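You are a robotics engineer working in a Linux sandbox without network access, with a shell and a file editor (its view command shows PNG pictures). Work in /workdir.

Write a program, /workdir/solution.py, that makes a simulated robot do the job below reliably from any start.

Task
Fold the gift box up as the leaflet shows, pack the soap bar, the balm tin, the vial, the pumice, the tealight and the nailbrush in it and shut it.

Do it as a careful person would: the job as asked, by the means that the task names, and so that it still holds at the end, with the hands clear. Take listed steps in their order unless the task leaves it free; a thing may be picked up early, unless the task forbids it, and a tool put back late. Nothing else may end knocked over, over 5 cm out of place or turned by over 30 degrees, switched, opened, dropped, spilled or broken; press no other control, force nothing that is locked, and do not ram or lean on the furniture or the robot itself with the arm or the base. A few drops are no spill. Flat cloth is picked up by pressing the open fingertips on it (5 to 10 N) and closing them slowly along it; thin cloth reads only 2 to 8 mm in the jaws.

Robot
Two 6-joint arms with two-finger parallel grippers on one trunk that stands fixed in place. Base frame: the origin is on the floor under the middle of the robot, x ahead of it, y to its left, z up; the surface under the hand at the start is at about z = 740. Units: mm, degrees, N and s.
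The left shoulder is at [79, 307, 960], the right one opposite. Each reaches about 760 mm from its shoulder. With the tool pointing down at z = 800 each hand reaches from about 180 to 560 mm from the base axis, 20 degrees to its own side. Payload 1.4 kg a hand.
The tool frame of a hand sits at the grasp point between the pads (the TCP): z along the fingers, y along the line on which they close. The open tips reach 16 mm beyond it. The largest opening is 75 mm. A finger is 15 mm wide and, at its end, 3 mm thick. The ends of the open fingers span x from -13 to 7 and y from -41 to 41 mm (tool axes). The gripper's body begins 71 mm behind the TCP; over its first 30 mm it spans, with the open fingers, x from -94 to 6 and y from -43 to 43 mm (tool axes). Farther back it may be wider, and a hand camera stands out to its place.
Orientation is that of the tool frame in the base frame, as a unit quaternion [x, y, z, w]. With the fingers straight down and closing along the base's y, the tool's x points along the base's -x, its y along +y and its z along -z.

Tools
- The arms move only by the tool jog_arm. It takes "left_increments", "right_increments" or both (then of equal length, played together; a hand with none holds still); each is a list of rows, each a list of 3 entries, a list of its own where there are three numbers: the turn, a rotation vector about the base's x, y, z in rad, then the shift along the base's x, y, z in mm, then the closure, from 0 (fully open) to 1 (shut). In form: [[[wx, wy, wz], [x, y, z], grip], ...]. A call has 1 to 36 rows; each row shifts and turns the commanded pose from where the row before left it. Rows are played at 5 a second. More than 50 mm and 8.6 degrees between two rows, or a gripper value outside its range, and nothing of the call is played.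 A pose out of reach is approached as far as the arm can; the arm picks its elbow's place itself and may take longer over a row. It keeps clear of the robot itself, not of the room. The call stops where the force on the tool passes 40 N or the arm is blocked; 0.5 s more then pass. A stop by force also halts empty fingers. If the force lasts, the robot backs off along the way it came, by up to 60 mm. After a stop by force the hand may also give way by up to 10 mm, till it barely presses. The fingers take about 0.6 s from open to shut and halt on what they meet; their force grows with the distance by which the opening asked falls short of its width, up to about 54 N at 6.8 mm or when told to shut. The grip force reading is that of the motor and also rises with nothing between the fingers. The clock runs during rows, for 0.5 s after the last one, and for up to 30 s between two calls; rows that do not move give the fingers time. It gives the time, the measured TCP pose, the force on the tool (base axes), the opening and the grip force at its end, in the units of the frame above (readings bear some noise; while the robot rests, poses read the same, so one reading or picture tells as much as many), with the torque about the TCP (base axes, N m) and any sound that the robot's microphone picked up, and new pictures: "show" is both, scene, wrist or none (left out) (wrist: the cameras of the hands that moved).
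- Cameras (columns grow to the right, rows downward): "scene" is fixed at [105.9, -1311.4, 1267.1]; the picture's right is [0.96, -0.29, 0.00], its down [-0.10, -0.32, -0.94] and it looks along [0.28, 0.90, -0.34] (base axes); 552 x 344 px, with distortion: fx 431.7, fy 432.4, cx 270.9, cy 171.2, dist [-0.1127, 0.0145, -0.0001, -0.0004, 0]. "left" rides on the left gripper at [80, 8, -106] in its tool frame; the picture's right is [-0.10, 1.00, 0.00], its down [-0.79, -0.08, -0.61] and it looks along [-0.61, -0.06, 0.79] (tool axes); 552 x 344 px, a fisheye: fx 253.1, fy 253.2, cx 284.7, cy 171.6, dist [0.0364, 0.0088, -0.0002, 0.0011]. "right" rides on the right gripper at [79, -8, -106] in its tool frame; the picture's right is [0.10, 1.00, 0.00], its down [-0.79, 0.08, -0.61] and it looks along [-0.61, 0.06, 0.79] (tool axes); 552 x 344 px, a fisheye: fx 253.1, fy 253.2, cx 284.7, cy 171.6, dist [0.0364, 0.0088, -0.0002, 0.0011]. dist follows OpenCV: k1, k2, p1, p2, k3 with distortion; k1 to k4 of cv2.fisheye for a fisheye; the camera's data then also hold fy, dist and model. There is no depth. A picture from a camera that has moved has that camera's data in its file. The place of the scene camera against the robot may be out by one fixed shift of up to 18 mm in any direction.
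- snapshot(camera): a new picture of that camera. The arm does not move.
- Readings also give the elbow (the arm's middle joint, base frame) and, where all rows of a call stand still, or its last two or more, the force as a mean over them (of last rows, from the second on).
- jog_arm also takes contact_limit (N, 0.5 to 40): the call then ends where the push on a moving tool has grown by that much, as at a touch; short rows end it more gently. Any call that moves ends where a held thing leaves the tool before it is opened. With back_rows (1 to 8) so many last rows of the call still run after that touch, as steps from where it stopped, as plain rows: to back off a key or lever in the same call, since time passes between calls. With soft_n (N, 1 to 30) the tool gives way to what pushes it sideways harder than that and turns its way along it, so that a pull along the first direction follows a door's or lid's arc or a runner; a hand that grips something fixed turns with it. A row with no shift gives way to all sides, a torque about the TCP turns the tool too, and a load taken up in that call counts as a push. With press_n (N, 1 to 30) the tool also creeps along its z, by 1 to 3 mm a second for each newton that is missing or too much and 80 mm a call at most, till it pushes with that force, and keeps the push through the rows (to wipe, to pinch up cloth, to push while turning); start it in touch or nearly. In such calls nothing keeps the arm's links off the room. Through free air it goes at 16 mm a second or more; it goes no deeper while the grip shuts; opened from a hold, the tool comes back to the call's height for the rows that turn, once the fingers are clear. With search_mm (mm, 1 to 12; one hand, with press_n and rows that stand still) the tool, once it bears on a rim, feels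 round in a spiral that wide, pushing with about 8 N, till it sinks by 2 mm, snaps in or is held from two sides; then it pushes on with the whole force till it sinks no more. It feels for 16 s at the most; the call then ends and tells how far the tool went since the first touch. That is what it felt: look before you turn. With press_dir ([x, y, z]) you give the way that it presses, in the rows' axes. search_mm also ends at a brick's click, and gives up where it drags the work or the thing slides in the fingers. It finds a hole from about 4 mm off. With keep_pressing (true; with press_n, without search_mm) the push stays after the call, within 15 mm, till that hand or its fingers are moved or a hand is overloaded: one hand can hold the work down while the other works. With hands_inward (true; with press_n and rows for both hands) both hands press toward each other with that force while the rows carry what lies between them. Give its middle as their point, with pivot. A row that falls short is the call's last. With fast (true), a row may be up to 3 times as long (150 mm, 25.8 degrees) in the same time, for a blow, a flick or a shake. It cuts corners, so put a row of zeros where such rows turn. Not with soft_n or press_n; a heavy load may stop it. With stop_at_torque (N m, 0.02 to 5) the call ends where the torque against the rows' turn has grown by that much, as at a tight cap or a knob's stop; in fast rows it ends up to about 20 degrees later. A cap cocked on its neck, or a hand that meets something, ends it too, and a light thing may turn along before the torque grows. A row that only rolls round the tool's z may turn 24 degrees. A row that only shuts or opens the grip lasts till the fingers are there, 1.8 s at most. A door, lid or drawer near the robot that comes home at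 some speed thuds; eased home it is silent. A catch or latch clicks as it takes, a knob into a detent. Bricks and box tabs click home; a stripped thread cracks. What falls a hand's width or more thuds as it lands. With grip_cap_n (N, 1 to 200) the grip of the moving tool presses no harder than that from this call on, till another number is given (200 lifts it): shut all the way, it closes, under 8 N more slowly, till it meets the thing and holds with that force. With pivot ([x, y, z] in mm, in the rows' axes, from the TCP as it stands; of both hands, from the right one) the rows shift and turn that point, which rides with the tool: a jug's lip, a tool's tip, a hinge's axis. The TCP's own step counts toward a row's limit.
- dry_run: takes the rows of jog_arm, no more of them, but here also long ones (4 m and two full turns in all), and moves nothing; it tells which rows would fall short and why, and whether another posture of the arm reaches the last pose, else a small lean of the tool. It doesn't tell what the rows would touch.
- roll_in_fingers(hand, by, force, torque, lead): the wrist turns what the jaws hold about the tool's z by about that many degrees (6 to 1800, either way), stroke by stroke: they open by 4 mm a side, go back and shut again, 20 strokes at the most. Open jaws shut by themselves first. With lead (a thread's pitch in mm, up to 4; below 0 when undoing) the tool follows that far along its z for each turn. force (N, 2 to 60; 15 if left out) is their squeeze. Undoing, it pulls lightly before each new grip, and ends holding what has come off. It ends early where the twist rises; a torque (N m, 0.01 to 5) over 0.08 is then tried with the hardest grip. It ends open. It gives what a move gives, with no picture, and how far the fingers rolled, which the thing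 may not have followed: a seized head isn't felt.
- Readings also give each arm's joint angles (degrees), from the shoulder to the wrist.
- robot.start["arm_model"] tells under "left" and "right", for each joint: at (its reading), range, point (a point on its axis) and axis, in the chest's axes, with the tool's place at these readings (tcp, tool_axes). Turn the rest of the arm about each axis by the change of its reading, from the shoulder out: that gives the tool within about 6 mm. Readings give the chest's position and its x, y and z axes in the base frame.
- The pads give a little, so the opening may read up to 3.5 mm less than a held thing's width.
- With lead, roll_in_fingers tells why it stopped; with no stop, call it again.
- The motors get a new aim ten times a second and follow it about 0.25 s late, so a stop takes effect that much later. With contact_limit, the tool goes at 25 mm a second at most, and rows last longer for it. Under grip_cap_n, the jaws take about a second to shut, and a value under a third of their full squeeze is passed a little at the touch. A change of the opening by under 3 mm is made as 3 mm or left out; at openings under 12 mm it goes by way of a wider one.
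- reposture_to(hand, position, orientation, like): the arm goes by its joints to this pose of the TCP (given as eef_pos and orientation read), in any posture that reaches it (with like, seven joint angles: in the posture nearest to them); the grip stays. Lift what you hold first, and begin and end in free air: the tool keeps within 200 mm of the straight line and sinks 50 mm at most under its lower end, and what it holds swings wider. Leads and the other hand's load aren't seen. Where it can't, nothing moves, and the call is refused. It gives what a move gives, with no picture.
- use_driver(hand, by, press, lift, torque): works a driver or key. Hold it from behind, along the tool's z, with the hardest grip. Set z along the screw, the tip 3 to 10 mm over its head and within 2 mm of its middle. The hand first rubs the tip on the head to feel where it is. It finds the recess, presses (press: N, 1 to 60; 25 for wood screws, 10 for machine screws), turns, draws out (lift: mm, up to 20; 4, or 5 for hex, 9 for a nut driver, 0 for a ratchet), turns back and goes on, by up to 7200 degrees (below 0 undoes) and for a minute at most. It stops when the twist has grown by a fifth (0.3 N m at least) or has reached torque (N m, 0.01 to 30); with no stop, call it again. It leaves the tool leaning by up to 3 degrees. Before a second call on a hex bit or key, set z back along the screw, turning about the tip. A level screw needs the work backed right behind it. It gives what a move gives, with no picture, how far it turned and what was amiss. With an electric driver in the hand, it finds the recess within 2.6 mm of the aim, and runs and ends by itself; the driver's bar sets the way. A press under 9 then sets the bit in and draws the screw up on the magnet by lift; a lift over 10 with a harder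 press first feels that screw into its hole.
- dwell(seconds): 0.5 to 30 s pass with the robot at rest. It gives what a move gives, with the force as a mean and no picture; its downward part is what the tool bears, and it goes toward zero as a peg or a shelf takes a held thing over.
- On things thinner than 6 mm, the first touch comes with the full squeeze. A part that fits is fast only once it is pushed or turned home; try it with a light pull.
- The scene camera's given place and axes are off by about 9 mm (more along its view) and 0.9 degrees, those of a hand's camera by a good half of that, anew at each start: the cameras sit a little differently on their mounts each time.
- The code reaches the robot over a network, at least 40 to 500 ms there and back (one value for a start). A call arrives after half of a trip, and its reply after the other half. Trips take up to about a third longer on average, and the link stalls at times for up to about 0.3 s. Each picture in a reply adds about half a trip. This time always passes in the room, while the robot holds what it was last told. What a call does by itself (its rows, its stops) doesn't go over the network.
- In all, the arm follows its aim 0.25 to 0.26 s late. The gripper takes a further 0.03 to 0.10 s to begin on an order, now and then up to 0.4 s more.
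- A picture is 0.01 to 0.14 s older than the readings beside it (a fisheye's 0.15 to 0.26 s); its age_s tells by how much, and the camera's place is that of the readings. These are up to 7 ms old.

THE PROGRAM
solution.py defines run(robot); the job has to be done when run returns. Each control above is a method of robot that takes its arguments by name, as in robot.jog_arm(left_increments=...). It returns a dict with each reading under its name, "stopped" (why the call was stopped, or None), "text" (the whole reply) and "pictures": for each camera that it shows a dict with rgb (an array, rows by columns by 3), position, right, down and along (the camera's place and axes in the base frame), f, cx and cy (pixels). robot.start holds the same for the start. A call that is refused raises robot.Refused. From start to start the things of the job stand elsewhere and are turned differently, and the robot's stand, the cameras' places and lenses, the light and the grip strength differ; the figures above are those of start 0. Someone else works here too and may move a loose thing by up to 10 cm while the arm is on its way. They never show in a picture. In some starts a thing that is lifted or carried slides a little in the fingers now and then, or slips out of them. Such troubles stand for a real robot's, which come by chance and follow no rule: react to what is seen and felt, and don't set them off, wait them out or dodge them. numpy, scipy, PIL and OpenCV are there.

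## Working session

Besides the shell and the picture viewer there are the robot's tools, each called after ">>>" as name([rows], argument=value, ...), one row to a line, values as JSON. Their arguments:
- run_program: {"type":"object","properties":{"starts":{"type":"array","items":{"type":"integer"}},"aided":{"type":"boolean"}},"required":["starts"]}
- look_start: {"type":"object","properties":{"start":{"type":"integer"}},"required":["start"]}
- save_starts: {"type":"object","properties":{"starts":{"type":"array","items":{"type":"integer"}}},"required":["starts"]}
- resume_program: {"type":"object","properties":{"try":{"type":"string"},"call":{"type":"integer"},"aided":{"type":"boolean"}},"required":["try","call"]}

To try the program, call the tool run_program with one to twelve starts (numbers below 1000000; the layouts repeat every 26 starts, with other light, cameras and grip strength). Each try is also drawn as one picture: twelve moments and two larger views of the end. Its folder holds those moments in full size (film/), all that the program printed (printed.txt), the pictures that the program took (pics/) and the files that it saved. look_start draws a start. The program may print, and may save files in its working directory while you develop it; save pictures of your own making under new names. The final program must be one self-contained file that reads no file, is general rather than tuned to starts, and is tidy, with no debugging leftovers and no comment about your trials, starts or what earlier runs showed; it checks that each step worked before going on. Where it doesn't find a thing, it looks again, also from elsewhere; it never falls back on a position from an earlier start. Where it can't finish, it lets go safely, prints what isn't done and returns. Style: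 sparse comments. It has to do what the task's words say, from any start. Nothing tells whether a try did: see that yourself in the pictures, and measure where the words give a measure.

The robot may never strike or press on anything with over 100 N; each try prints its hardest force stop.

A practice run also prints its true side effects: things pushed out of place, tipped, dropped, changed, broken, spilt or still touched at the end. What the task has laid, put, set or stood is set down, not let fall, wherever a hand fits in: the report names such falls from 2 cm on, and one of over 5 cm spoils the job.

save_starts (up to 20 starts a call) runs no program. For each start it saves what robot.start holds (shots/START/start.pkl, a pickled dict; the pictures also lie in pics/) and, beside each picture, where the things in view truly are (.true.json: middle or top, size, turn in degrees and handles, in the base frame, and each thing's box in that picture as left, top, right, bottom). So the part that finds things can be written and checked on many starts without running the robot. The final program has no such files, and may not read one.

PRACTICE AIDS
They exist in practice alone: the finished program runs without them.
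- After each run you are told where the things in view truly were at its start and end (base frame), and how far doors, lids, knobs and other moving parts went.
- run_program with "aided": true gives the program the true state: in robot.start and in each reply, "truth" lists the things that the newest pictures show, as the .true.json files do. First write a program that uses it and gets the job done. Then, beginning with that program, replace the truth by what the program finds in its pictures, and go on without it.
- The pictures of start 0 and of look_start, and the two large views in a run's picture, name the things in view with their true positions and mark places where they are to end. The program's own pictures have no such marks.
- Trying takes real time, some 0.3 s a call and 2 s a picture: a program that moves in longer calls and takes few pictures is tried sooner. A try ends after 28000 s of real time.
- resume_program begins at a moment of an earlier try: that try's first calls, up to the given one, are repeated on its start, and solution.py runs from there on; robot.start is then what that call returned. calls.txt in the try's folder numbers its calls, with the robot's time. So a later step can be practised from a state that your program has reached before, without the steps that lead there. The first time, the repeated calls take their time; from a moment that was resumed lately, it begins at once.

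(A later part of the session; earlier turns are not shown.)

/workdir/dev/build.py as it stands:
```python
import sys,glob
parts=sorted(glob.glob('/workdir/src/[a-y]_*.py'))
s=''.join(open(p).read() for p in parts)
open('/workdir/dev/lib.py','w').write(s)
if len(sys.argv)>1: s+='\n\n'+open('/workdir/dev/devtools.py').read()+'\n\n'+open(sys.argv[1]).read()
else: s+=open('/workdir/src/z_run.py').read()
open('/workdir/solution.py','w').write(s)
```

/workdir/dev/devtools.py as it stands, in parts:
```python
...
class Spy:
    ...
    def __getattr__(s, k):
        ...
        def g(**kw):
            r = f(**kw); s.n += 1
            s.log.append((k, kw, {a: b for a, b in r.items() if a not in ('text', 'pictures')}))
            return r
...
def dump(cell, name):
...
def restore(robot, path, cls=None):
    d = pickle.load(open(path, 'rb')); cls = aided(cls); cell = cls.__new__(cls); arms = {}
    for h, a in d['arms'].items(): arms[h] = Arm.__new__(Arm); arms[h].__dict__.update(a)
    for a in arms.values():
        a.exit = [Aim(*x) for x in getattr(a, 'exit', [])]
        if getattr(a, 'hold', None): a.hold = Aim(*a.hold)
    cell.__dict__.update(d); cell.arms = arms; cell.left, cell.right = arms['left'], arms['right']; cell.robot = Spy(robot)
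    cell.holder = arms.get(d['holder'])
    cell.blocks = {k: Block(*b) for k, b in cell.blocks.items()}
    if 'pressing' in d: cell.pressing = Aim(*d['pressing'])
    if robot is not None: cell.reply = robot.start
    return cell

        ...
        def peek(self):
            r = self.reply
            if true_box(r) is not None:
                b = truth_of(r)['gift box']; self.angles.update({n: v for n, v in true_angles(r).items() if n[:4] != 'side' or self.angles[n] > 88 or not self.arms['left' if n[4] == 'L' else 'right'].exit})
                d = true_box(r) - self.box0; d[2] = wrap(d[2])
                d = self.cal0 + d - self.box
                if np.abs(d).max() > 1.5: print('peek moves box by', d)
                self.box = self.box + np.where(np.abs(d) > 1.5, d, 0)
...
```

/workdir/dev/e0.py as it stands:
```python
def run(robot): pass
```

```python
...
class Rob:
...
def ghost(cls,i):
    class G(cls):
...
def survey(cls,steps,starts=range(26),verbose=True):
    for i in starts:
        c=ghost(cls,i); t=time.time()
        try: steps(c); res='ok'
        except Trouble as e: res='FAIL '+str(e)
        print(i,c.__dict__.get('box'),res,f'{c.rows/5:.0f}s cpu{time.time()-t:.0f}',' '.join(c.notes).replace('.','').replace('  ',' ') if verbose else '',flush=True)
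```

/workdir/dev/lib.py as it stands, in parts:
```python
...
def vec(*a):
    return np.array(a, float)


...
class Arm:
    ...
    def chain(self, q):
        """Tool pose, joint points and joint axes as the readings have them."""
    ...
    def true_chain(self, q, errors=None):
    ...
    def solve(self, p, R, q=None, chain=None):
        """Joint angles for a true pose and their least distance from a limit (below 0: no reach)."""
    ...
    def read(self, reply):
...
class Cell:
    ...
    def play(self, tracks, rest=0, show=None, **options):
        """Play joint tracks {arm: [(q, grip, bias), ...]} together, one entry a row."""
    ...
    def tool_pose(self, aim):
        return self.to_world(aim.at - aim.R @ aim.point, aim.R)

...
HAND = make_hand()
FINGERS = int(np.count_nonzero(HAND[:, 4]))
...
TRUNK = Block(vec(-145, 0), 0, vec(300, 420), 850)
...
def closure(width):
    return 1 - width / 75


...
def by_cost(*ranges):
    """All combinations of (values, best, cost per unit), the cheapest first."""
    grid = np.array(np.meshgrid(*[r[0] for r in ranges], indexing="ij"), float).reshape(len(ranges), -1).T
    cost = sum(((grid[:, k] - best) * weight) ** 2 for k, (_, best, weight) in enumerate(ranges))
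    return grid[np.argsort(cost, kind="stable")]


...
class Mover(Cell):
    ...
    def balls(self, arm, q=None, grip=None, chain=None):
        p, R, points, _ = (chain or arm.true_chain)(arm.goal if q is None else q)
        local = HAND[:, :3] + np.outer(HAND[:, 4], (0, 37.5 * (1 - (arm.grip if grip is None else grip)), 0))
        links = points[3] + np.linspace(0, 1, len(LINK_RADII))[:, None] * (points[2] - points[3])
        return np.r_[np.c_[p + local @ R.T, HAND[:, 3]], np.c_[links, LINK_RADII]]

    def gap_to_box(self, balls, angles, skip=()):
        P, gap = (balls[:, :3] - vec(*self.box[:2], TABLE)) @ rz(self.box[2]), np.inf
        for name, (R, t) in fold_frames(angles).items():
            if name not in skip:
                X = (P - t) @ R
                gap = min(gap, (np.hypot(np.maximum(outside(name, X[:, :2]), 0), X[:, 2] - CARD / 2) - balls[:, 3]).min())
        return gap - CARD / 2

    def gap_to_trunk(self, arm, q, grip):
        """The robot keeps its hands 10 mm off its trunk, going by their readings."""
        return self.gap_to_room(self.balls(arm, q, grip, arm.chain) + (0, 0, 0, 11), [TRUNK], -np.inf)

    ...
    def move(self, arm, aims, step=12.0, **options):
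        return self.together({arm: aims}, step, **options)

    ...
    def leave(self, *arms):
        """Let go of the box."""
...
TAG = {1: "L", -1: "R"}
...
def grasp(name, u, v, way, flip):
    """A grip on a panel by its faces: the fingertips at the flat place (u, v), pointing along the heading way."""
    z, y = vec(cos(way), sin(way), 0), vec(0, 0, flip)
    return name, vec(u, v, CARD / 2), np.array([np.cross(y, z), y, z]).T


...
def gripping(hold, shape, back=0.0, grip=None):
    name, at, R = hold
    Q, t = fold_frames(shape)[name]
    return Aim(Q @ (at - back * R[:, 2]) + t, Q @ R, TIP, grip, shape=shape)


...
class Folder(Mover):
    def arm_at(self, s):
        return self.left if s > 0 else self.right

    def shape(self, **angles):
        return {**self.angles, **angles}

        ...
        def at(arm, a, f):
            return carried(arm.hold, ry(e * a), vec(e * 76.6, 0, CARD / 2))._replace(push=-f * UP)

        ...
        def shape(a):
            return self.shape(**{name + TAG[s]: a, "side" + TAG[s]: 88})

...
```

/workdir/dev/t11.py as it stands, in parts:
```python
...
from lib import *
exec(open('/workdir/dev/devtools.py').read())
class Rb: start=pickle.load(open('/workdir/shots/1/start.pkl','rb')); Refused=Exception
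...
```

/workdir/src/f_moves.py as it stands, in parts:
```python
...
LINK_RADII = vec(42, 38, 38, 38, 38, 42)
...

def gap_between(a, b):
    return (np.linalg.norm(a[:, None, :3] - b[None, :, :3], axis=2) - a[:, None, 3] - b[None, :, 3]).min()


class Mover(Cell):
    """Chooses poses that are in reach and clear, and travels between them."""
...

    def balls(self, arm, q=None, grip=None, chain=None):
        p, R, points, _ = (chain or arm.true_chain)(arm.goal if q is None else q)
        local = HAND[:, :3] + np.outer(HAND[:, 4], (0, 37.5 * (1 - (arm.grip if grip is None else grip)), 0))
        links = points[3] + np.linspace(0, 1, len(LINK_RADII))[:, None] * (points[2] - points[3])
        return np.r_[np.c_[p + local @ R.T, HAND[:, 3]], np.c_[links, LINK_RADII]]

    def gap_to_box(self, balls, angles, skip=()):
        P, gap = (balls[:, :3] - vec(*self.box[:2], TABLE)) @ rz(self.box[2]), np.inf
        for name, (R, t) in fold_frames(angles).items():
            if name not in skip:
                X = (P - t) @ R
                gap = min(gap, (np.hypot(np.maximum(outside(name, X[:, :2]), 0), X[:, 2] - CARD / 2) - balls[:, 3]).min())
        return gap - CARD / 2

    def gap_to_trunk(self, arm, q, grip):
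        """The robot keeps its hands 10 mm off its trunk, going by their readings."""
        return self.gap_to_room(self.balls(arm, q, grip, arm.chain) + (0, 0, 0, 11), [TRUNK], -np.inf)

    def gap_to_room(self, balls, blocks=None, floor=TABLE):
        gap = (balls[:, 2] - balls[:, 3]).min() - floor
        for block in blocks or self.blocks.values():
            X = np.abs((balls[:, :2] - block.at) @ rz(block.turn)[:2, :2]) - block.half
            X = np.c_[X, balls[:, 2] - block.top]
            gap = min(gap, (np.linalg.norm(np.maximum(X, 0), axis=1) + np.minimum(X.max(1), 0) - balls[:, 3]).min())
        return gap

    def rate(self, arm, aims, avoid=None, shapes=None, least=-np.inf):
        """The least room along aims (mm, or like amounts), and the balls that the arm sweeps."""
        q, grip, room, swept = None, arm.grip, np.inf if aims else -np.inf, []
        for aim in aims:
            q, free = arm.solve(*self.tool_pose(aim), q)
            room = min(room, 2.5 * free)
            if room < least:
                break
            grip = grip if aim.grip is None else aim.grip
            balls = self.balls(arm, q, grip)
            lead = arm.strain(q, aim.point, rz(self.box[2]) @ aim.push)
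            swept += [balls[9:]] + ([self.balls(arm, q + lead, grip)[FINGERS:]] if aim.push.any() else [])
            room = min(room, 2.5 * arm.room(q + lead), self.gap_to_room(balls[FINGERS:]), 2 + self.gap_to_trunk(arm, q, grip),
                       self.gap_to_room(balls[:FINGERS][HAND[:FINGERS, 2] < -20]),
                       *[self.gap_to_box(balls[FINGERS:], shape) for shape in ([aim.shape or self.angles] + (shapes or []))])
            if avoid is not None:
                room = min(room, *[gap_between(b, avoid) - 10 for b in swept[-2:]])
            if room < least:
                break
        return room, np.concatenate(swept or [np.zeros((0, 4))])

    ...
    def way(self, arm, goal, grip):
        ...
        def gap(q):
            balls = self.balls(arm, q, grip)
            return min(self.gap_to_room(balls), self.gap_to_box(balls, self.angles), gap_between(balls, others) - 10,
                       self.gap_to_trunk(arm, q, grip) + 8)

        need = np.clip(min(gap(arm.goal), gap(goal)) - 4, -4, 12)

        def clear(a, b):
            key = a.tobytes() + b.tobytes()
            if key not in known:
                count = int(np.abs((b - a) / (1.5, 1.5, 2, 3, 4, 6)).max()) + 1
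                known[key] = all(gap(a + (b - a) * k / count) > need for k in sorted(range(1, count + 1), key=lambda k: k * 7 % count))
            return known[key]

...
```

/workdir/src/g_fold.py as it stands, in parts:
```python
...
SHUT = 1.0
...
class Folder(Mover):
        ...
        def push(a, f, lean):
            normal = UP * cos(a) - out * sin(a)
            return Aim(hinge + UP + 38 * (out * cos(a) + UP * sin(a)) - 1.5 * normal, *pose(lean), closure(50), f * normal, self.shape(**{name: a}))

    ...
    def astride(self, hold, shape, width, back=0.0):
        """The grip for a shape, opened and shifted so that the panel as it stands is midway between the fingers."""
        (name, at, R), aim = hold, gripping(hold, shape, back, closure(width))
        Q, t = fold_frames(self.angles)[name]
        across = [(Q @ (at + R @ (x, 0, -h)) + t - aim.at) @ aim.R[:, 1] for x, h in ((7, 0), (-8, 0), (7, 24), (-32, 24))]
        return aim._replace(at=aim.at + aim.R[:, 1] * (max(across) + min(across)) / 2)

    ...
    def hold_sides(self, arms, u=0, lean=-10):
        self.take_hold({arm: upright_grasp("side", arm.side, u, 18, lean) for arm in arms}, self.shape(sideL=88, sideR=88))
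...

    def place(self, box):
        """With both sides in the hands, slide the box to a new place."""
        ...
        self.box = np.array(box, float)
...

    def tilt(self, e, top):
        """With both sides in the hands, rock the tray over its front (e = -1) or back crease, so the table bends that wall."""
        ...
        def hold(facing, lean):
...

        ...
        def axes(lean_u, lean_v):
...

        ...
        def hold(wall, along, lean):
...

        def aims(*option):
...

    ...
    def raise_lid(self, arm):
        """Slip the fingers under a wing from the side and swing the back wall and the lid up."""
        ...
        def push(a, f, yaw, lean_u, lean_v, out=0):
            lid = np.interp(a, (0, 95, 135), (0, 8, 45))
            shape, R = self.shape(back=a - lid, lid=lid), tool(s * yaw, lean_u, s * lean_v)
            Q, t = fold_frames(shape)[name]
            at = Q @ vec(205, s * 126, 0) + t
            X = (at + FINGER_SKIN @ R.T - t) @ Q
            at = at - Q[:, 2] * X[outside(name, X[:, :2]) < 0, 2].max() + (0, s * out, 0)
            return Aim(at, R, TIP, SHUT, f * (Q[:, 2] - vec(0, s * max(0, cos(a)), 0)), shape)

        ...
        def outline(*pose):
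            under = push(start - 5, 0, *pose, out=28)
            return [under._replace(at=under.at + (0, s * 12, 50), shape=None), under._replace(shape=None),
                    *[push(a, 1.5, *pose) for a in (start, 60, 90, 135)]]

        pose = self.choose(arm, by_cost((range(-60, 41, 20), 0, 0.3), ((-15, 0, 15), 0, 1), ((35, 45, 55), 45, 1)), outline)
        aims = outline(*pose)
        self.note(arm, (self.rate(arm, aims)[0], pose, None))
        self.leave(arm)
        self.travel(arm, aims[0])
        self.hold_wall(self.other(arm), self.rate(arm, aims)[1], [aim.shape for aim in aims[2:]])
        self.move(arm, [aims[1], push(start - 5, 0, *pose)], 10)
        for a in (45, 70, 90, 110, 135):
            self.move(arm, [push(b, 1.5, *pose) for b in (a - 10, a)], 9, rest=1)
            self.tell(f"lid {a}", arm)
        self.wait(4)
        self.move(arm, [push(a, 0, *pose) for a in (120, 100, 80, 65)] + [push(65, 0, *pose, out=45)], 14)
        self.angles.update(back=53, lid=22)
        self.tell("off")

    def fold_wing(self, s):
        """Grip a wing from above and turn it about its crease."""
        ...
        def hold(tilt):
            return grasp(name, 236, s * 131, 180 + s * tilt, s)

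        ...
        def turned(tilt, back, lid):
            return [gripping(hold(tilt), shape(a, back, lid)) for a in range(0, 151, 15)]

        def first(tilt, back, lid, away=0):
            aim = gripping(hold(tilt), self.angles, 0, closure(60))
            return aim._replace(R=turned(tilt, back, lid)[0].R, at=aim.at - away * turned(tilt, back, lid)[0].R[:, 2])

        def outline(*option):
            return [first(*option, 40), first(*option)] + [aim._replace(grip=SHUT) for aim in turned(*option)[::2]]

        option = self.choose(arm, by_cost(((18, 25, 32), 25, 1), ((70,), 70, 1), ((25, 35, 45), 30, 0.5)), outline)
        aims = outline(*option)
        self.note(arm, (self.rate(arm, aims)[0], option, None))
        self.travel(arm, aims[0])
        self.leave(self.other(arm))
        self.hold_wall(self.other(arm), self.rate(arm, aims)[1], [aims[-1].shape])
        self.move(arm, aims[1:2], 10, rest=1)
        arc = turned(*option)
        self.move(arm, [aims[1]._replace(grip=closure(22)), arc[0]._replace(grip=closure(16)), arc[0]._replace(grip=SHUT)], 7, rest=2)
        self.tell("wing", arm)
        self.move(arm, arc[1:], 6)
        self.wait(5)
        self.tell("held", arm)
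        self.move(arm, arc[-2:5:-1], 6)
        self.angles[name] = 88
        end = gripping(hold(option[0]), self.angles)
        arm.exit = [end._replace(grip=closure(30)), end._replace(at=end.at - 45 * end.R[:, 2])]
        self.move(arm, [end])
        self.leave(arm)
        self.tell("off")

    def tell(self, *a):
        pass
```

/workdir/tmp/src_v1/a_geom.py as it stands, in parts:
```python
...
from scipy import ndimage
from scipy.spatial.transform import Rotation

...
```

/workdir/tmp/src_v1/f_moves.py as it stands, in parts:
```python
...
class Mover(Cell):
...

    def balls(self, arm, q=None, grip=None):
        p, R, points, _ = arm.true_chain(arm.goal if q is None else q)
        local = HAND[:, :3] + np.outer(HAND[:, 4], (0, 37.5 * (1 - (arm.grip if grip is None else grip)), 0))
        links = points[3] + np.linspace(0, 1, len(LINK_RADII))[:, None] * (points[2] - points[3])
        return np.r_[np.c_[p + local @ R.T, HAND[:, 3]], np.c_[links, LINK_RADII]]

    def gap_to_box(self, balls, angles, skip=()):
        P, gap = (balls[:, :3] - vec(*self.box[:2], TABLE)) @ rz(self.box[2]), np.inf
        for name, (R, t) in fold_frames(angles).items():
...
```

>>> resume_program(try="025_start1", call=126, aided=true)

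```text
start 1: the program ran to its end; ended at 372 s after 22 calls; force stops 0; side effects: none; picture: runs/028_start1/film.png
truly, at the start (base frame, mm): gift box middle [362.0, -56.0, 741.0], turned -97.0 degrees; soap bar middle [357.0, 182.0, 757.0], turned -96.0 degrees; gift box inside top [364.0, -56.0, 743.0], turned -97.0 degrees; balm tin middle [440.0, 167.0, 757.0], turned -110.0 degrees; vial middle [524.0, 151.0, 757.0], turned -103.0 degrees; pumice middle [339.0, -346.0, 757.0], turned 59.0 degrees; tealight middle [418.0, -379.0, 756.0], turned 67.0 degrees; nailbrush middle [496.0, -413.0, 757.0], turned 73.0 degrees; yellow t-shirt middle [492.0, 481.0, 773.0], its own corners (two of the hem, then the upper outer ends) [[507.0, 525.0, 741.0], [512.0, 470.0, 741.0], [511.0, 382.0, 741.0], [441.0, 526.0, 741.0]], the middle of its top edge [490.0, 451.0, 797.0], 19% lying open; muslin middle [504.0, -653.0, 754.0], its own corners [[494.0, -583.0, 741.0], [440.0, -628.0, 741.0], [534.0, -691.0, 767.0], [579.0, -621.0, 741.0]], 22% lying open; brush board middle [418.0, -379.0, 744.0], turned 67.0 degrees; soap board middle [440.0, 167.0, 744.0], turned -100.0 degrees; gift box left front ear middle [276.0, 86.0, 741.0], turned to -0.0 degrees (shut 90.0, open 0.0); gift box left side middle [378.0, 74.0, 741.0], turned to 0.0 degrees (shut 90.0, open 0.0)
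truly, at the end (base frame, mm): gift box middle [395.0, -63.0, 742.0], turned -97.0 degrees; soap bar middle [357.0, 182.0, 757.0], turned -96.0 degrees; gift box inside top [397.0, -64.0, 743.0], turned -97.0 degrees; balm tin middle [440.0, 167.0, 757.0], turned -110.0 degrees; vial middle [524.0, 151.0, 757.0], turned -103.0 degrees; pumice middle [339.0, -346.0, 757.0], turned 59.0 degrees; tealight middle [418.0, -379.0, 756.0], turned 67.0 degrees; nailbrush middle [496.0, -413.0, 757.0], turned 73.0 degrees; gift box right front ear middle [313.0, -131.0, 766.0], turned to 89.6 degrees (shut 90.0, open 0.0); gift box wall top middle [322.0, -54.0, 791.0], turned to 78.0 degrees (shut 90.0, open 0.0); gift box left back ear middle [478.0, 6.0, 766.0], turned to 89.6 degrees (shut 90.0, open 0.0); gift box inner wall middle [326.0, -55.0, 768.0], turned to 101.0 degrees (shut 90.0, open 0.0); gift box front wall middle [319.0, -54.0, 766.0], turned to 89.6 degrees (shut 90.0, open 0.0); gift box left side middle [408.0, 43.0, 766.0], turned to 89.0 degrees (shut 90.0, open 0.0); gift box right side middle [382.0, -169.0, 766.0], turned to 90.1 degrees (shut 90.0, open 0.0); gift box left front ear middle [332.0, 23.0, 767.0], turned to 89.6 degrees (shut 90.0, open 0.0)
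truly, parts that move: gift box left front ear turns from 90 (shut) to 0 (open) degrees: -0 at the start, -0 to 89.6 on the way, 89.6 at the end; gift box left side turns from 90 (shut) to 0 (open) degrees: 0 at the start, 0 to 90.6 on the way, 89 at the end; gift box right side turns from 90 (shut) to 0 (open) degrees: 87.2 at the start, 87.2 to 90.6 on the way, 90.1 at the end; gift box left back ear turns from 90 (shut) to 0 (open) degrees: 90 at the start, 89.6 to 90 on the way, 89.6 at the end; gift box right back ear turns from 90 (shut) to 0 (open) degrees: 90.7 at the start, 90.7 to 90.7 on the way, 90.7 at the end; gift box right front ear turns from 90 (shut) to 0 (open) degrees: 84.6 at the start, 84.6 to 95.7 on the way, 89.6 at the end; gift box back wall turns from 90 (shut) to 0 (open) degrees: 1.3 at the start, 0 to 1.7 on the way, 0 at the end; gift box inner wall turns from 90 (shut) to 0 (open) degrees: 1.1 at the start, 1.1 to 106.1 on the way, 101 at the end
 plan right [-59, 0, 0] [20, 45, -40, 0, 30] 13
front up F43.6 t346 r tip[-81,-60,95] lag[2,-0,3] P[1.6,0.2,-0.5] inner=6 top=7 fearR=89 fearL=89 front=83
rolled w44.7 F3.4 t356 r tip[-55,-59,3] lag[1,-0,-5] P[-0.6,0.1,1.0] sideL=91 inner=37 front=90 top=98 sideR=91
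closing w30.4 F4.1 t359 r tip[-63,-60,4] lag[-1,-1,-3] P[-0.2,-0.3,1.0] box[396. -63.  -6.] inner=58
closing w18.5 F14.4 t361 r tip[-67,-59,6] lag[1,-0,-1] P[-0.5,0.4,-1.6] box[399. -62.  -7.] z743.0 tilt1 inner=91 top=78
pinched w8.6 F47.0 t363 r tip[-74,-61,5] lag[-0,-2,-2] P[-0.0,0.2,0.7] box[397. -63.  -7.] sideL=89 inner=106 top=74
off F0.1 t368 box[395. -63.  -7.] top=78 inner=101
peek moves box by [-2. -3. -0.]
free F0.1 t371 
CHECKPOINT rolled call 147
```

```bash
cd /workdir && ls runs/028_start1/pics; cat runs/028_start1/calls.txt | tail -5; python - <<'EOF'
import re
s=open('dev/devtools.py').read()
s=s.replace("""            s.log.append(""","""            odd = [l for l in r.get('text', '').split('\\n') if l and not l.startswith(('time', 'left_', 'right_', 'chest', 'truth', 'pictures', 'picture'))]
            if odd: print('   >>', s.n, ' | '.join(odd)[:170])
            s.log.append(""")
open('dev/devtools.py','w').write(s)
EOF
```

```text
186_right.json
186_right.png
144 366.6 s jog_arm
145 368.2 s jog_arm
146 369.5 s jog_arm
147 370.9 s jog_arm
148 371.7 s jog_arm
```

View /workdir/runs/028_start1/film.png

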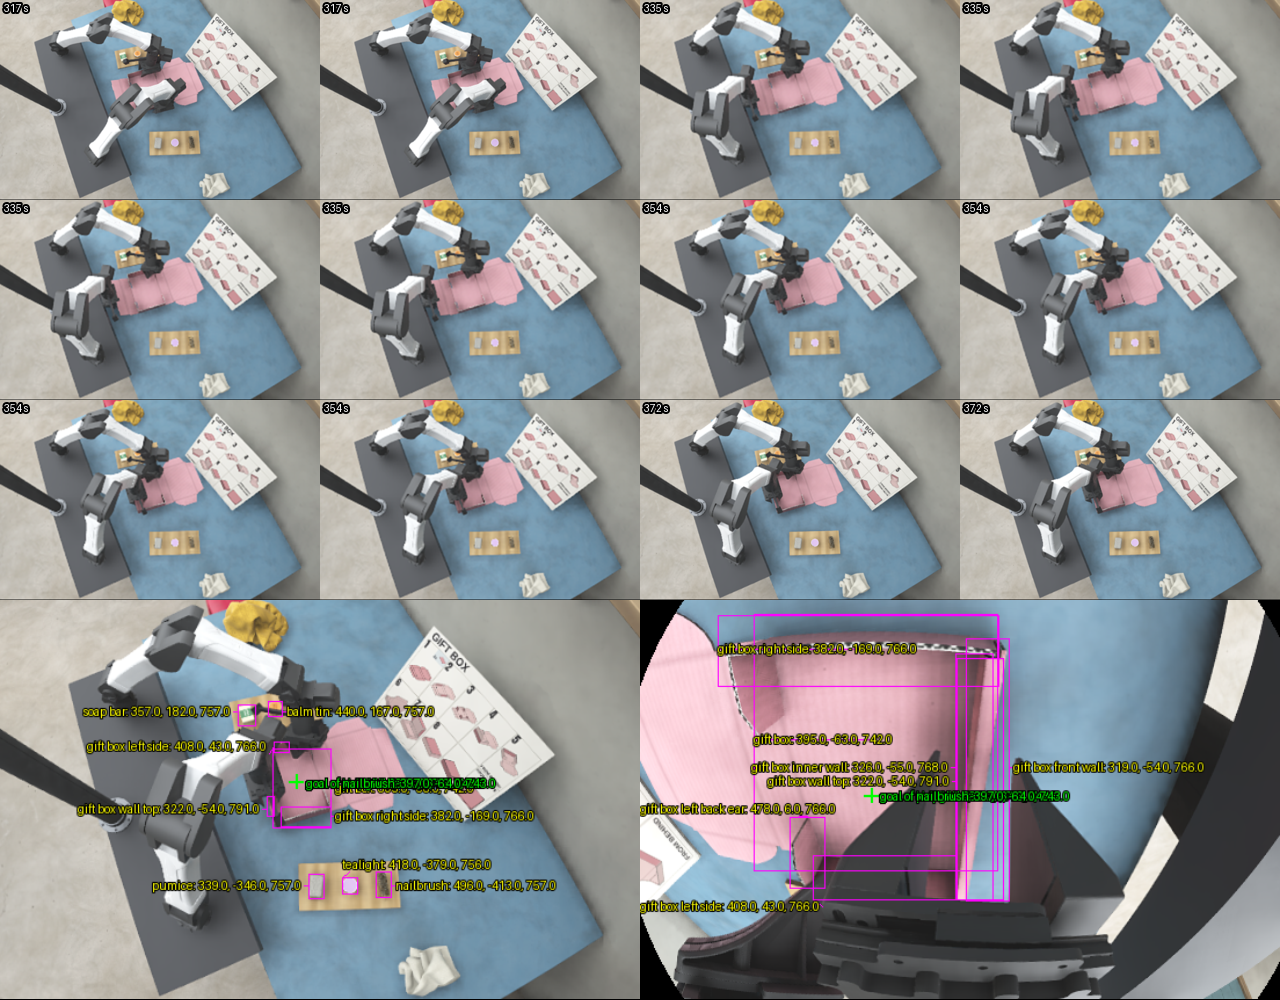

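```bash
cd /workdir && python - <<'EOF'
s=open('src/g_fold.py').read()
s=s.replace("lid = np.interp(a, (0, 95, 135), (0, 8, 45))","lid = np.interp(a, (0, 98, 135), (0, 8, 45))")
s=s.replace("for a in (start, 60, 90, 135)]]","for a in (start, 60, 90, 112)]]")
s=s.replace("for a in (45, 70, 90, 110, 135):","for a in (45, 70, 90, 112):")
s=s.replace("for a in (120, 100, 80, 65)] + [push(65, 0, *pose, out=45)], 14)","for a in (100, 80, 65, 50)] + [push(50, 0, *pose, out=45)], 14)")
s=s.replace("self.angles.update(back=53, lid=22)","self.angles.update(back=52, lid=8)")
s=s.replace("(range(0, 41, 20)","(range(0, 41, 20)")
open('src/g_fold.py','w').write(s)
EOF
python dev/build.py dev/e0.py && cd dev && cat > g2.py <<'EOF'
from ghost import *
import ghost as G
G.HOLDS=True
for x in (325,345,365):
  def steps(c):
    L,R=c.left,c.right
    c.box=vec(397,-61,-6); c.angles.update(front=90, top=90, inner=90, sideL=90, sideR=90, fearL=90, fearR=90,bearL=90,bearR=90)
    c.hold_sides([L,R],0,-40); c.place(vec(360,-60,-6)); c.tilt(1,45); c.leave(L,R); c.hold_sides([L,R]); c.place(vec(x,-60,-4)); c.leave(L,R)
    c.raise_lid(R)
    c.fold_wing(-1); c.fold_wing(1)
  survey(Folder,steps,[1])
EOF
python g2.py; python - <<'EOF'
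import sys; sys.path.insert(0,'/workdir/dev')
from ghost import *
c=ghost(Folder,1); a=c.right
print(a.low,a.high,a.zero); print(a.points.round(), a.axes.round(2), a.p0)
EOF
```

```text
1 [325. -60.  -4.] FAIL the right hand has no room for its next move 67s cpu1 r[0,0,45]h[-]25 l[0,-45,15]h[-]14
1 [345. -60.  -4.] FAIL the right hand has no room for its next move 66s cpu1 r[0,0,45]h[-]24 l[0,-45,15]h[-]14
1 [365. -60.  -4.] FAIL the right hand has no room for its next move 66s cpu1 r[0,-15,45]h[-]22 l[0,-45,15]h[-]14
[-148.  -88.    2.  -88.    2. -118.] [173. 118. 175.  88. 178. 118.] [-47.  23.  83.  74.  91. -47.]
[[  60. -300.  919.]
 [  74. -314.  960.]
 [ 145. -391. 1202.]
 [ 317. -575. 1193.]
 [ 344. -604. 1120.]
 [ 317. -576. 1084.]] [[ 0.  0.  1.]
 [ 1.  1.  0.]
 [ 1.  1.  0.]
 [ 1.  1.  0.]
 [-1.  1. -0.]
 [-0. -0. -1.]] [ 272. -579.  954.]
```

```bash
cd /workdir/dev && cat > g3.py <<'EOF'
from ghost import *
c=ghost(Folder,1)
c.angles.update(front=90, top=90, inner=90, sideL=90, sideR=90, fearL=90, fearR=90,bearL=90,bearR=90,back=52,lid=8)
c.blocks={'trunk':TRUNK}
def detail(arm,aim,q=None):
    q,free=arm.solve(*c.tool_pose(aim),q)
    b=c.balls(arm,q,1.0)
    return q,free,c.gap_to_box(b[FINGERS:],aim.shape),c.gap_to_trunk(arm,q,1.0)
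for box in ((325,-60,-4),):
  c.box=vec(*box)
  for s in (-1,):
    arm=c.arm_at(s); name='wing'+TAG[s]
    for flip in (s,-s):
      for tilt in (0,25,45):
        for back,lid in ((70,10),(80,20),(85,35)):
            g=grasp(name,236,s*131,180+s*tilt,flip); out=[]; q=None
            for a in range(0,151,30):
                q,free,gb,gt=detail(arm,gripping(g,c.shape(**{name:a,'back':back,'lid':lid})),q if out and free>0 else None)
                out.append(f'{free:4.0f}/{gb:3.0f}')
            print(box,flip,tilt,back+lid,' '.join(out))
EOF
python g3.py
```

```text
(325, -60, -4) -1 0 80    9/ 40  -16/ 38  -52/ 33  -36/ 26   -2/ 13    7/  7
(325, -60, -4) -1 0 100   12/ 40  -22/ 38  -60/ 33  -26/ 26    9/ 13   36/  7
(325, -60, -4) -1 0 120    7/ 40  -30/ 38  -71/ 33  -13/ 26   21/ 13   41/  7
(325, -60, -4) -1 25 80   19/ 59  -10/ 60  -52/ 62  -30/ 61    8/ 37    8/  1
(325, -60, -4) -1 25 100   26/ 59  -12/ 60  -57/ 62  -21/ 61   21/ 37   30/  1
(325, -60, -4) -1 25 120   23/ 59  -13/ 60  -61/ 52  -11/ 42   12/ 37   18/  1
(325, -60, -4) -1 45 80   21/ 54   -9/ 54  -54/ 54  -28/ 54   14/ 54    4/  9
(325, -60, -4) -1 45 100   19/ 54   -9/ 54  -55/ 54  -23/ 54   11/ 54   17/  9
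(325, -60, -4) -1 45 120   16/ 54   -9/ 54  -81/-31  -28/  7   -7/ 14    7/  9
(325, -60, -4) 1 0 80    6/ -7    5/ -2    5/  7    5/ 10    6/  7    7/  9
(325, -60, -4) 1 0 100   36/ -7   35/ -2   35/  7   35/ 10   36/  7   32/  9
(325, -60, -4) 1 0 120   40/ -7   41/ -2   41/  7   40/ 10   39/  7   25/  9
(325, -60, -4) 1 25 80   16/ 12   32/ 10   40/ 10   37/ 12   25/ 13    6/  2
(325, -60, -4) 1 25 100   44/ 12   46/ 10   42/ 10   45/ 12   35/ 13   16/  2
(325, -60, -4) 1 25 120   27/ 12   17/ 10   14/ 10   19/ 12   16/ 13    0/  2
(325, -60, -4) 1 45 80   19/ 36   30/ 32   49/ 28   48/ 27   30/ 22    2/  3
(325, -60, -4) 1 45 100   21/ 36   29/ 32   20/ 28   26/ 27   13/ 22   -2/  3
(325, -60, -4) 1 45 120   22/ 36    1/ 32   -7/ 28    4/ 27   -7/ 22  -33/  3
```

```bash
cd /workdir && python - <<'EOF'
s=open('src/g_fold.py').read()
s=s.replace("return grasp(name, 236, s * 131, 180 + s * tilt, s)","return grasp(name, 238, s * 129, 180 + s * tilt, -s)")
s=s.replace("for a in range(0, 151, 15)]","for a in np.linspace(0, 146, 11)]")
s=s.replace("by_cost(((18, 25, 32), 25, 1), ((70,), 70, 1), ((25, 35, 45), 30, 0.5))","by_cost(((25, 32, 40), 32, 1), ((80,), 80, 1), ((10, 20, 30), 15, 0.5))")
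s=s.replace("""            aim = gripping(hold(tilt), self.angles, 0, closure(60))
            return aim._replace(R=turned(tilt, back, lid)[0].R, at=aim.at - away * turned(tilt, back, lid)[0].R[:, 2])""",
"""            return self.astride(hold(tilt), shape(0, self.angles["back"] + 12, self.angles["lid"]), 60, away)""")
open('src/g_fold.py','w').write(s)
EOF
python dev/build.py dev/e0.py && cd dev && python g2.py
```

```text
1 [325. -60.  -4.] FAIL the right hand has no room for its next move 67s cpu1 r[0,0,45]h[-]25 l[0,-45,15]h[-]14
1 [345. -60.  -4.] FAIL the right hand has no room for its next move 66s cpu1 r[0,0,45]h[-]24 l[0,-45,15]h[-]14
1 [365. -60.  -4.] FAIL the right hand has no room for its next move 66s cpu1 r[0,-15,45]h[-]22 l[0,-45,15]h[-]14
```

```bash
cd /workdir && python - <<'EOF'
s=open('src/g_fold.py').read()
s=s.replace("""            return self.astride(hold(tilt), shape(0, self.angles["back"] + 12, self.angles["lid"]), 60, away)""",
"""            aim, R = gripping(hold(tilt), self.angles, 0, closure(70)), turned(tilt, back, lid)[0].R
            return aim._replace(R=R, at=aim.at - away * R[:, 2] + (8, 0, 0))""")
s=s.replace("self.move(arm, [aims[1]._replace(grip=closure(22)), arc[0]._replace(grip=closure(16)), arc[0]._replace(grip=SHUT)], 7, rest=2)",
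"self.move(arm, [arc[0]._replace(grip=closure(24)), arc[0]._replace(grip=closure(14)), arc[0]._replace(grip=SHUT)], 7, rest=2)")
a=s.index("        self.angles[name] = 88\n"); b=s.index("    def tell(self")
s=s[:a]+'''        self.angles[name] = 86
        end = gripping(hold(option[0]), self.angles)._replace(R=arc[6].R)
        self.move(arm, [arc[6]._replace(grip=closure(20))], rest=2)
        arm.exit = [end._replace(grip=closure(34)), end._replace(at=end.at - 50 * end.R[:, 2])]
        self.leave(arm)
        self.tell("off")

'''+s[b:]
open('src/g_fold.py','w').write(s)
EOF
python dev/build.py dev/e0.py && cd dev && python g2.py
```

```text
1 [325. -60.  -4.] ok 142s cpu4 r[0,0,45]h[-]25 l[0,-45,15]h[-]14 r[40,80,10]h[-]7 l[0,-45,45]h[-]14 l[40,80,20]h[-]7 r[0,-70,45]h[-]14
1 [345. -60.  -4.] ok 141s cpu3 r[0,0,45]h[-]24 l[0,-45,15]h[-]14 r[40,80,10]h[-]7 l[0,-45,45]h[-]14 l[40,80,20]h[-]7 r[0,-70,45]h[-]14
1 [365. -60.  -4.] ok 141s cpu2 r[0,-15,45]h[-]22 l[0,-45,15]h[-]14 r[40,80,10]h[-]7 l[0,-45,45]h[-]14 l[40,80,20]h[-]7 r[0,-70,45]h[-]14
```

```bash
cd /workdir && cat > dev/e8.py <<'EOF'
def run(robot):
    c = restore(robot, '/workdir/runs/028_start1/rolled.state', Folder)
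    L, R = c.left, c.right
    W = lambda x, y, a: vec(x, y, a) + c.cal0 - c.box0
    try:
        c.angles.update(top=90, inner=90)
        c.hold_sides([L, R], 0, -40); c.place(W(360, -60, -6)); c.tell('placed', R); c.tilt(1, 45); c.tell('back', R)
        c.place(W(340, -60, -4)); c.leave(L, R); c.peek(); c.tell('free')
        dump(c, 'tipped')
        c.raise_lid(R); c.peek()
        dump(c, 'raised')
        c.fold_wing(-1); c.peek()
        c.fold_wing(1); c.peek()
        dump(c, 'wings')
    except Trouble as e: print('TROUBLE', e)
    c.play({R: []}, rest=1, show='both')
EOF
python dev/build.py dev/e8.py
```

```text
(no output)
```

>>> resume_program(try="028_start1", call=147, aided=true)

```text
start 1: the program ran to its end; ended at 373 s after 2 calls; force stops 0; side effects: none; picture: runs/029_start1/film.png
truly, at the start (base frame, mm): gift box middle [362.0, -56.0, 741.0], turned -97.0 degrees; soap bar middle [357.0, 182.0, 757.0], turned -96.0 degrees; gift box inside top [364.0, -56.0, 743.0], turned -97.0 degrees; balm tin middle [440.0, 167.0, 757.0], turned -110.0 degrees; vial middle [524.0, 151.0, 757.0], turned -103.0 degrees; pumice middle [339.0, -346.0, 757.0], turned 59.0 degrees; tealight middle [418.0, -379.0, 756.0], turned 67.0 degrees; nailbrush middle [496.0, -413.0, 757.0], turned 73.0 degrees; yellow t-shirt middle [492.0, 481.0, 773.0], its own corners (two of the hem, then the upper outer ends) [[507.0, 525.0, 741.0], [512.0, 470.0, 741.0], [511.0, 382.0, 741.0], [441.0, 526.0, 741.0]], the middle of its top edge [490.0, 451.0, 797.0], 19% lying open; muslin middle [504.0, -653.0, 754.0], its own corners [[494.0, -583.0, 741.0], [440.0, -628.0, 741.0], [534.0, -691.0, 767.0], [579.0, -621.0, 741.0]], 22%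 lying open; brush board middle [418.0, -379.0, 744.0], turned 67.0 degrees; soap board middle [440.0, 167.0, 744.0], turned -100.0 degrees; gift box left front ear middle [276.0, 86.0, 741.0], turned to -0.0 degrees (shut 90.0, open 0.0); gift box left side middle [378.0, 74.0, 741.0], turned to 0.0 degrees (shut 90.0, open 0.0)
truly, at the end (base frame, mm): gift box middle [395.0, -63.0, 742.0], turned -97.0 degrees; soap bar middle [357.0, 182.0, 757.0], turned -96.0 degrees; gift box inside top [397.0, -64.0, 743.0], turned -97.0 degrees; balm tin middle [440.0, 167.0, 757.0], turned -110.0 degrees; vial middle [524.0, 151.0, 757.0], turned -103.0 degrees; pumice middle [339.0, -346.0, 757.0], turned 59.0 degrees; tealight middle [418.0, -379.0, 756.0], turned 67.0 degrees; nailbrush middle [496.0, -413.0, 757.0], turned 73.0 degrees; gift box right front ear middle [313.0, -131.0, 766.0], turned to 89.6 degrees (shut 90.0, open 0.0); gift box wall top middle [322.0, -54.0, 791.0], turned to 78.0 degrees (shut 90.0, open 0.0); gift box inner wall middle [326.0, -55.0, 768.0], turned to 101.0 degrees (shut 90.0, open 0.0); gift box front wall middle [319.0, -54.0, 766.0], turned to 89.6 degrees (shut 90.0, open 0.0); gift box right side middle [382.0, -169.0, 766.0], turned to 90.1 degrees (shut 90.0, open 0.0); gift box left back ear middle [478.0, 6.0, 766.0], turned to 89.6 degrees (shut 90.0, open 0.0); gift box left side middle [408.0, 43.0, 766.0], turned to 89.0 degrees (shut 90.0, open 0.0); gift box left front ear middle [332.0, 23.0, 767.0], turned to 89.6 degrees (shut 90.0, open 0.0)
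truly, parts that move: gift box left front ear turns from 90 (shut) to 0 (open) degrees: -0 at the start, -0 to 89.6 on the way, 89.6 at the end; gift box left side turns from 90 (shut) to 0 (open) degrees: 0 at the start, 0 to 90.6 on the way, 89 at the end; gift box right side turns from 90 (shut) to 0 (open) degrees: 87.2 at the start, 87.2 to 90.6 on the way, 90.1 at the end; gift box left back ear turns from 90 (shut) to 0 (open) degrees: 90 at the start, 89.6 to 90 on the way, 89.6 at the end; gift box right back ear turns from 90 (shut) to 0 (open) degrees: 90.7 at the start, 90.7 to 90.7 on the way, 90.7 at the end; gift box right front ear turns from 90 (shut) to 0 (open) degrees: 84.6 at the start, 84.6 to 95.7 on the way, 89.6 at the end; gift box back wall turns from 90 (shut) to 0 (open) degrees: 1.3 at the start, 0 to 1.7 on the way, 0 at the end; gift box inner wall turns from 90 (shut) to 0 (open) degrees: 1.1 at the start, 1.1 to 106.1 on the way, 101 at the end
   >> 1 left hand out of reach, approached as far as the arm can: row 2 (row 2: the arm would meet the other arm; short by 23.0 mm and 3.0 degrees) | left joints allow a turn abo
TROUBLE left hand out of reach, approached as far as the arm can: row 2 (row 2: the arm would meet the other arm; short by 23.0 mm and 3.0 degrees)
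   >> 2 right joints allow a turn about the tool's z of: [0.0, -70.0]
```

```bash
cd /workdir/dev && cat > g4.py <<'EOF'
from ghost import *
exec(open('devtools.py').read())
np.set_printoptions(precision=0,suppress=True,linewidth=170)
c=restore(None,'/workdir/runs/028_start1/rolled.state',Folder)
L,R=c.left,c.right
def gaps(q):
    out=[]
    for ch in ('true_chain','chain'):
        a=c.balls(L,q,0.2,getattr(L,ch)); b=c.balls(R,None,None,getattr(R,ch))
        D=np.linalg.norm(a[:,None,:3]-b[None,:,:3],axis=2)-a[:,None,3]-b[None,:,3]; i,j=np.unravel_index(D.argmin(),D.shape)
        out.append((round(D.min()),HAND[i,:4] if i<len(HAND) else i-len(HAND),HAND[j,:4] if j<len(HAND) else j-len(HAND)))
    return out
print(gaps(L.goal))
def play(tracks,**o):
    for k,(q,g,b) in enumerate(tracks[L][:6]): print(k+1,L.chain(q)[0],gaps(q))
    raise SystemExit
c.play=play
c.hold_sides([L,R],0,-40)
EOF
python g4.py; grep -n "" /workdir/runs/029_start1/printed.txt | cut -c1-400
```

```text
1:   >> 1 left hand out of reach, approached as far as the arm can: row 2 (row 2: the arm would meet the other arm; short by 23.0 mm and 3.0 degrees) | left joints allow a turn abo
2:TROUBLE left hand out of reach, approached as far as the arm can: row 2 (row 2: the arm would meet the other arm; short by 23.0 mm and 3.0 degrees)
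3:   >> 2 right joints allow a turn about the tool's z of: [0.0, -70.0]Traceback (most recent call last):
  File "/workdir/dev/g4.py", line 4, in <module>
    c=restore(None,'/workdir/runs/028_start1/rolled.state',Folder)
  File "<string>", line 81, in restore
  File "<string>", line 45, in __init__
AttributeError: 'NoneType' object has no attribute 'start'
```

```bash
cd /workdir/dev && sed -i 's/cell.robot = Spy(robot)$/cell.robot = Spy(robot) if robot else None/' devtools.py && python g4.py
```

```text
[(26, array([ -5., -12., -52.,  12.]), array([-79., -28., -86.,  19.])), (16, array([ -5., -12., -52.,  12.]), array([-79., -28., -86.,  19.]))]
1 [431. -25. 861.] [(21, array([ -5., -12., -52.,  12.]), array([ -66.,  -47., -115.,   16.])), (11, array([ -5., -12., -52.,  12.]), array([ -66.,  -47., -115.,   16.]))]
2 [436. -28. 898.] [(18, array([ -2., -10., -40.,  10.]), array([ -66.,  -47., -115.,   16.])), (10, array([  0.,  -7., -26.,   7.]), array([ -66.,  -47., -115.,   16.]))]
3 [439. -30. 935.] [(23, array([  3.,  -4., -12.,   4.]), array([ -66.,  -47., -115.,   16.])), (13, array([ 4., -3.,  2.,  3.]), array([ -66.,  -47., -115.,   16.]))]
4 [439. -30. 973.] [(33, array([ 5., -2., 14.,  2.]), array([ -66.,  -47., -115.,   16.])), (28, array([  0.,  -7., -26.,   7.]), array([ -44.,    0., -166.,   46.]))]
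5 [436. -29. 965.] [(28, array([ 5., -2., 14.,  2.]), array([ -66.,  -47., -115.,   16.])), (21, array([ -2., -10., -40.,  10.]), array([ -44.,    0., -166.,   46.]))]
6 [432. -26. 958.] [(23, array([ 4., -3.,  2.,  3.]), array([ -66.,  -47., -115.,   16.])), (14, array([ -5., -12., -52.,  12.]), array([ -44.,    0., -166.,   46.]))]
```

```bash
cd /workdir && python - <<'EOF'
s=open('src/f_moves.py').read()
s=s.replace('''def gap_between(a, b):
    return (np.linalg.norm(a[:, None, :3] - b[None, :, :3], axis=2) - a[:, None, 3] - b[None, :, 3]).min()
''','''def gap_between(a, b):
    """Between two arms' balls; the robot itself keeps 10 mm free, going by its readings."""
    reach = a[:, None, 3] + b[None, :, 3]
    return min((cdist(a[:, :3], b[:, :3]) - reach).min() - 4, (cdist(a[:, 4:], b[:, 4:]) - reach).min() - 12)
''')
a=s.index("    def balls(self"); b=s.index("    def gap_to_box")
s=s[:a]+'''    def balls(self, arm, q=None, grip=None):
        """Balls over hand and forearm: true place, radius, and place as the readings have it."""
        local = HAND[:, :3] + np.outer(HAND[:, 4], (0, 37.5 * (1 - (arm.grip if grip is None else grip)), 0))
        share, q = np.linspace(0, 1, len(LINK_RADII))[:, None], arm.goal if q is None else q
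        true, read = [np.r_[p + local @ R.T, at[3] + share * (at[2] - at[3])] for p, R, at, _ in (arm.true_chain(q), arm.chain(q))]
        return np.c_[true, np.r_[HAND[:, 3], LINK_RADII], read]

'''+s[b:]
a=s.index("    def gap_to_trunk"); b=s.index("    def gap_to_room")
s=s[:a]+'''    def gap_to_trunk(self, balls):
        return self.gap_to_room(balls[:, [4, 5, 6, 3]], [TRUNK], -np.inf) - 11

'''+s[b:]
s=s.replace("2 + self.gap_to_trunk(arm, q, grip)","2 + self.gap_to_trunk(balls)")
s=s.replace("gap_between(b, avoid) - 10 for","gap_between(b, avoid) for")
s=s.replace("[np.zeros((0, 4))]","[np.zeros((0, 7))]")
s=s.replace('''            return min(self.gap_to_room(balls), self.gap_to_box(balls, self.angles), gap_between(balls, others) - 10,
                       self.gap_to_trunk(arm, q, grip) + 8)

        need = np.clip(min(gap(arm.goal), gap(goal)) - 4, -4, 12)
''','''            return vec(self.gap_to_room(balls), self.gap_to_box(balls, self.angles), gap_between(balls, others), self.gap_to_trunk(balls))

        need = np.clip(np.minimum(gap(arm.goal), gap(goal)) - (4, 4, 1, 2), (-4, -4, -1, -2), (12, 12, 12, 5))
''')
s=s.replace("all(gap(a + (b - a) * k / count) > need for k","all((gap(a + (b - a) * k / count) > need).all() for k")
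open('src/f_moves.py','w').write(s)
s=open('src/a_geom.py').read()
s=s.replace("from scipy.spatial.transform","from scipy.spatial.distance import cdist\nfrom scipy.spatial.transform")
open('src/a_geom.py','w').write(s)
s=open('dev/devtools.py').read()
s=s.replace("'truth', 'pictures', 'picture'))]","'truth', 'pictures', 'picture', 'left joints allow', 'right joints allow'))]")
open('dev/devtools.py','w').write(s)
EOF
cat >> dev/ghost.py <<'EOF'
def ghost_from(path,cls):
    ns=dict(globals()); exec(open('/workdir/dev/devtools.py').read(),ns)
    np.set_printoptions(precision=0,suppress=True,linewidth=170)
    o=ns['restore'](None,path,cls); c=ghost(cls,1); c.__dict__.update(o.__dict__); return c
EOF
python dev/build.py dev/e8.py && cd dev && cat > g4.py <<'EOF'
from ghost import *
import ghost as G
G.HOLDS=False
c=ghost_from('/workdir/runs/028_start1/rolled.state',Folder); L,R=c.left,c.right
W = lambda x, y, a: vec(x, y, a) + c.cal0 - c.box0
c.angles.update(top=90, inner=90)
try:
    c.hold_sides([L, R], 0, -40); c.place(W(360, -60, -6)); c.tilt(1, 45)
    c.place(W(340, -60, -4)); c.leave(L, R)
    c.raise_lid(R); c.fold_wing(-1); c.fold_wing(1)
finally: print(c.notes, c.rows/5)
EOF
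python g4.py
```

```text
['r[0,-15,45]22'] 30.5Traceback (most recent call last):
  File "/workdir/dev/g4.py", line 10, in <module>
    c.raise_lid(R); c.fold_wing(-1); c.fold_wing(1)
    ~~~~~~~~~~~^^^
  File "/workdir/dev/lib.py", line 1175, in raise_lid
    self.travel(arm, aims[0])
    ~~~~~~~~~~~^^^^^^^^^^^^^^
  File "/workdir/dev/lib.py", line 800, in travel
    self.park(other)
    ~~~~~~~~~^^^^^^^
  File "/workdir/dev/lib.py", line 815, in park
    self.travel(arm, self.park_pose(arm), alone=True)
    ~~~~~~~~~~~^^^^^^^^^^^^^^^^^^^^^^^^^^^^^^^^^^^^^^
  File "/workdir/dev/lib.py", line 803, in travel
    raise Trouble(f"the {arm.name} hand finds no clear way")
lib.Trouble: the left hand finds no clear way
```

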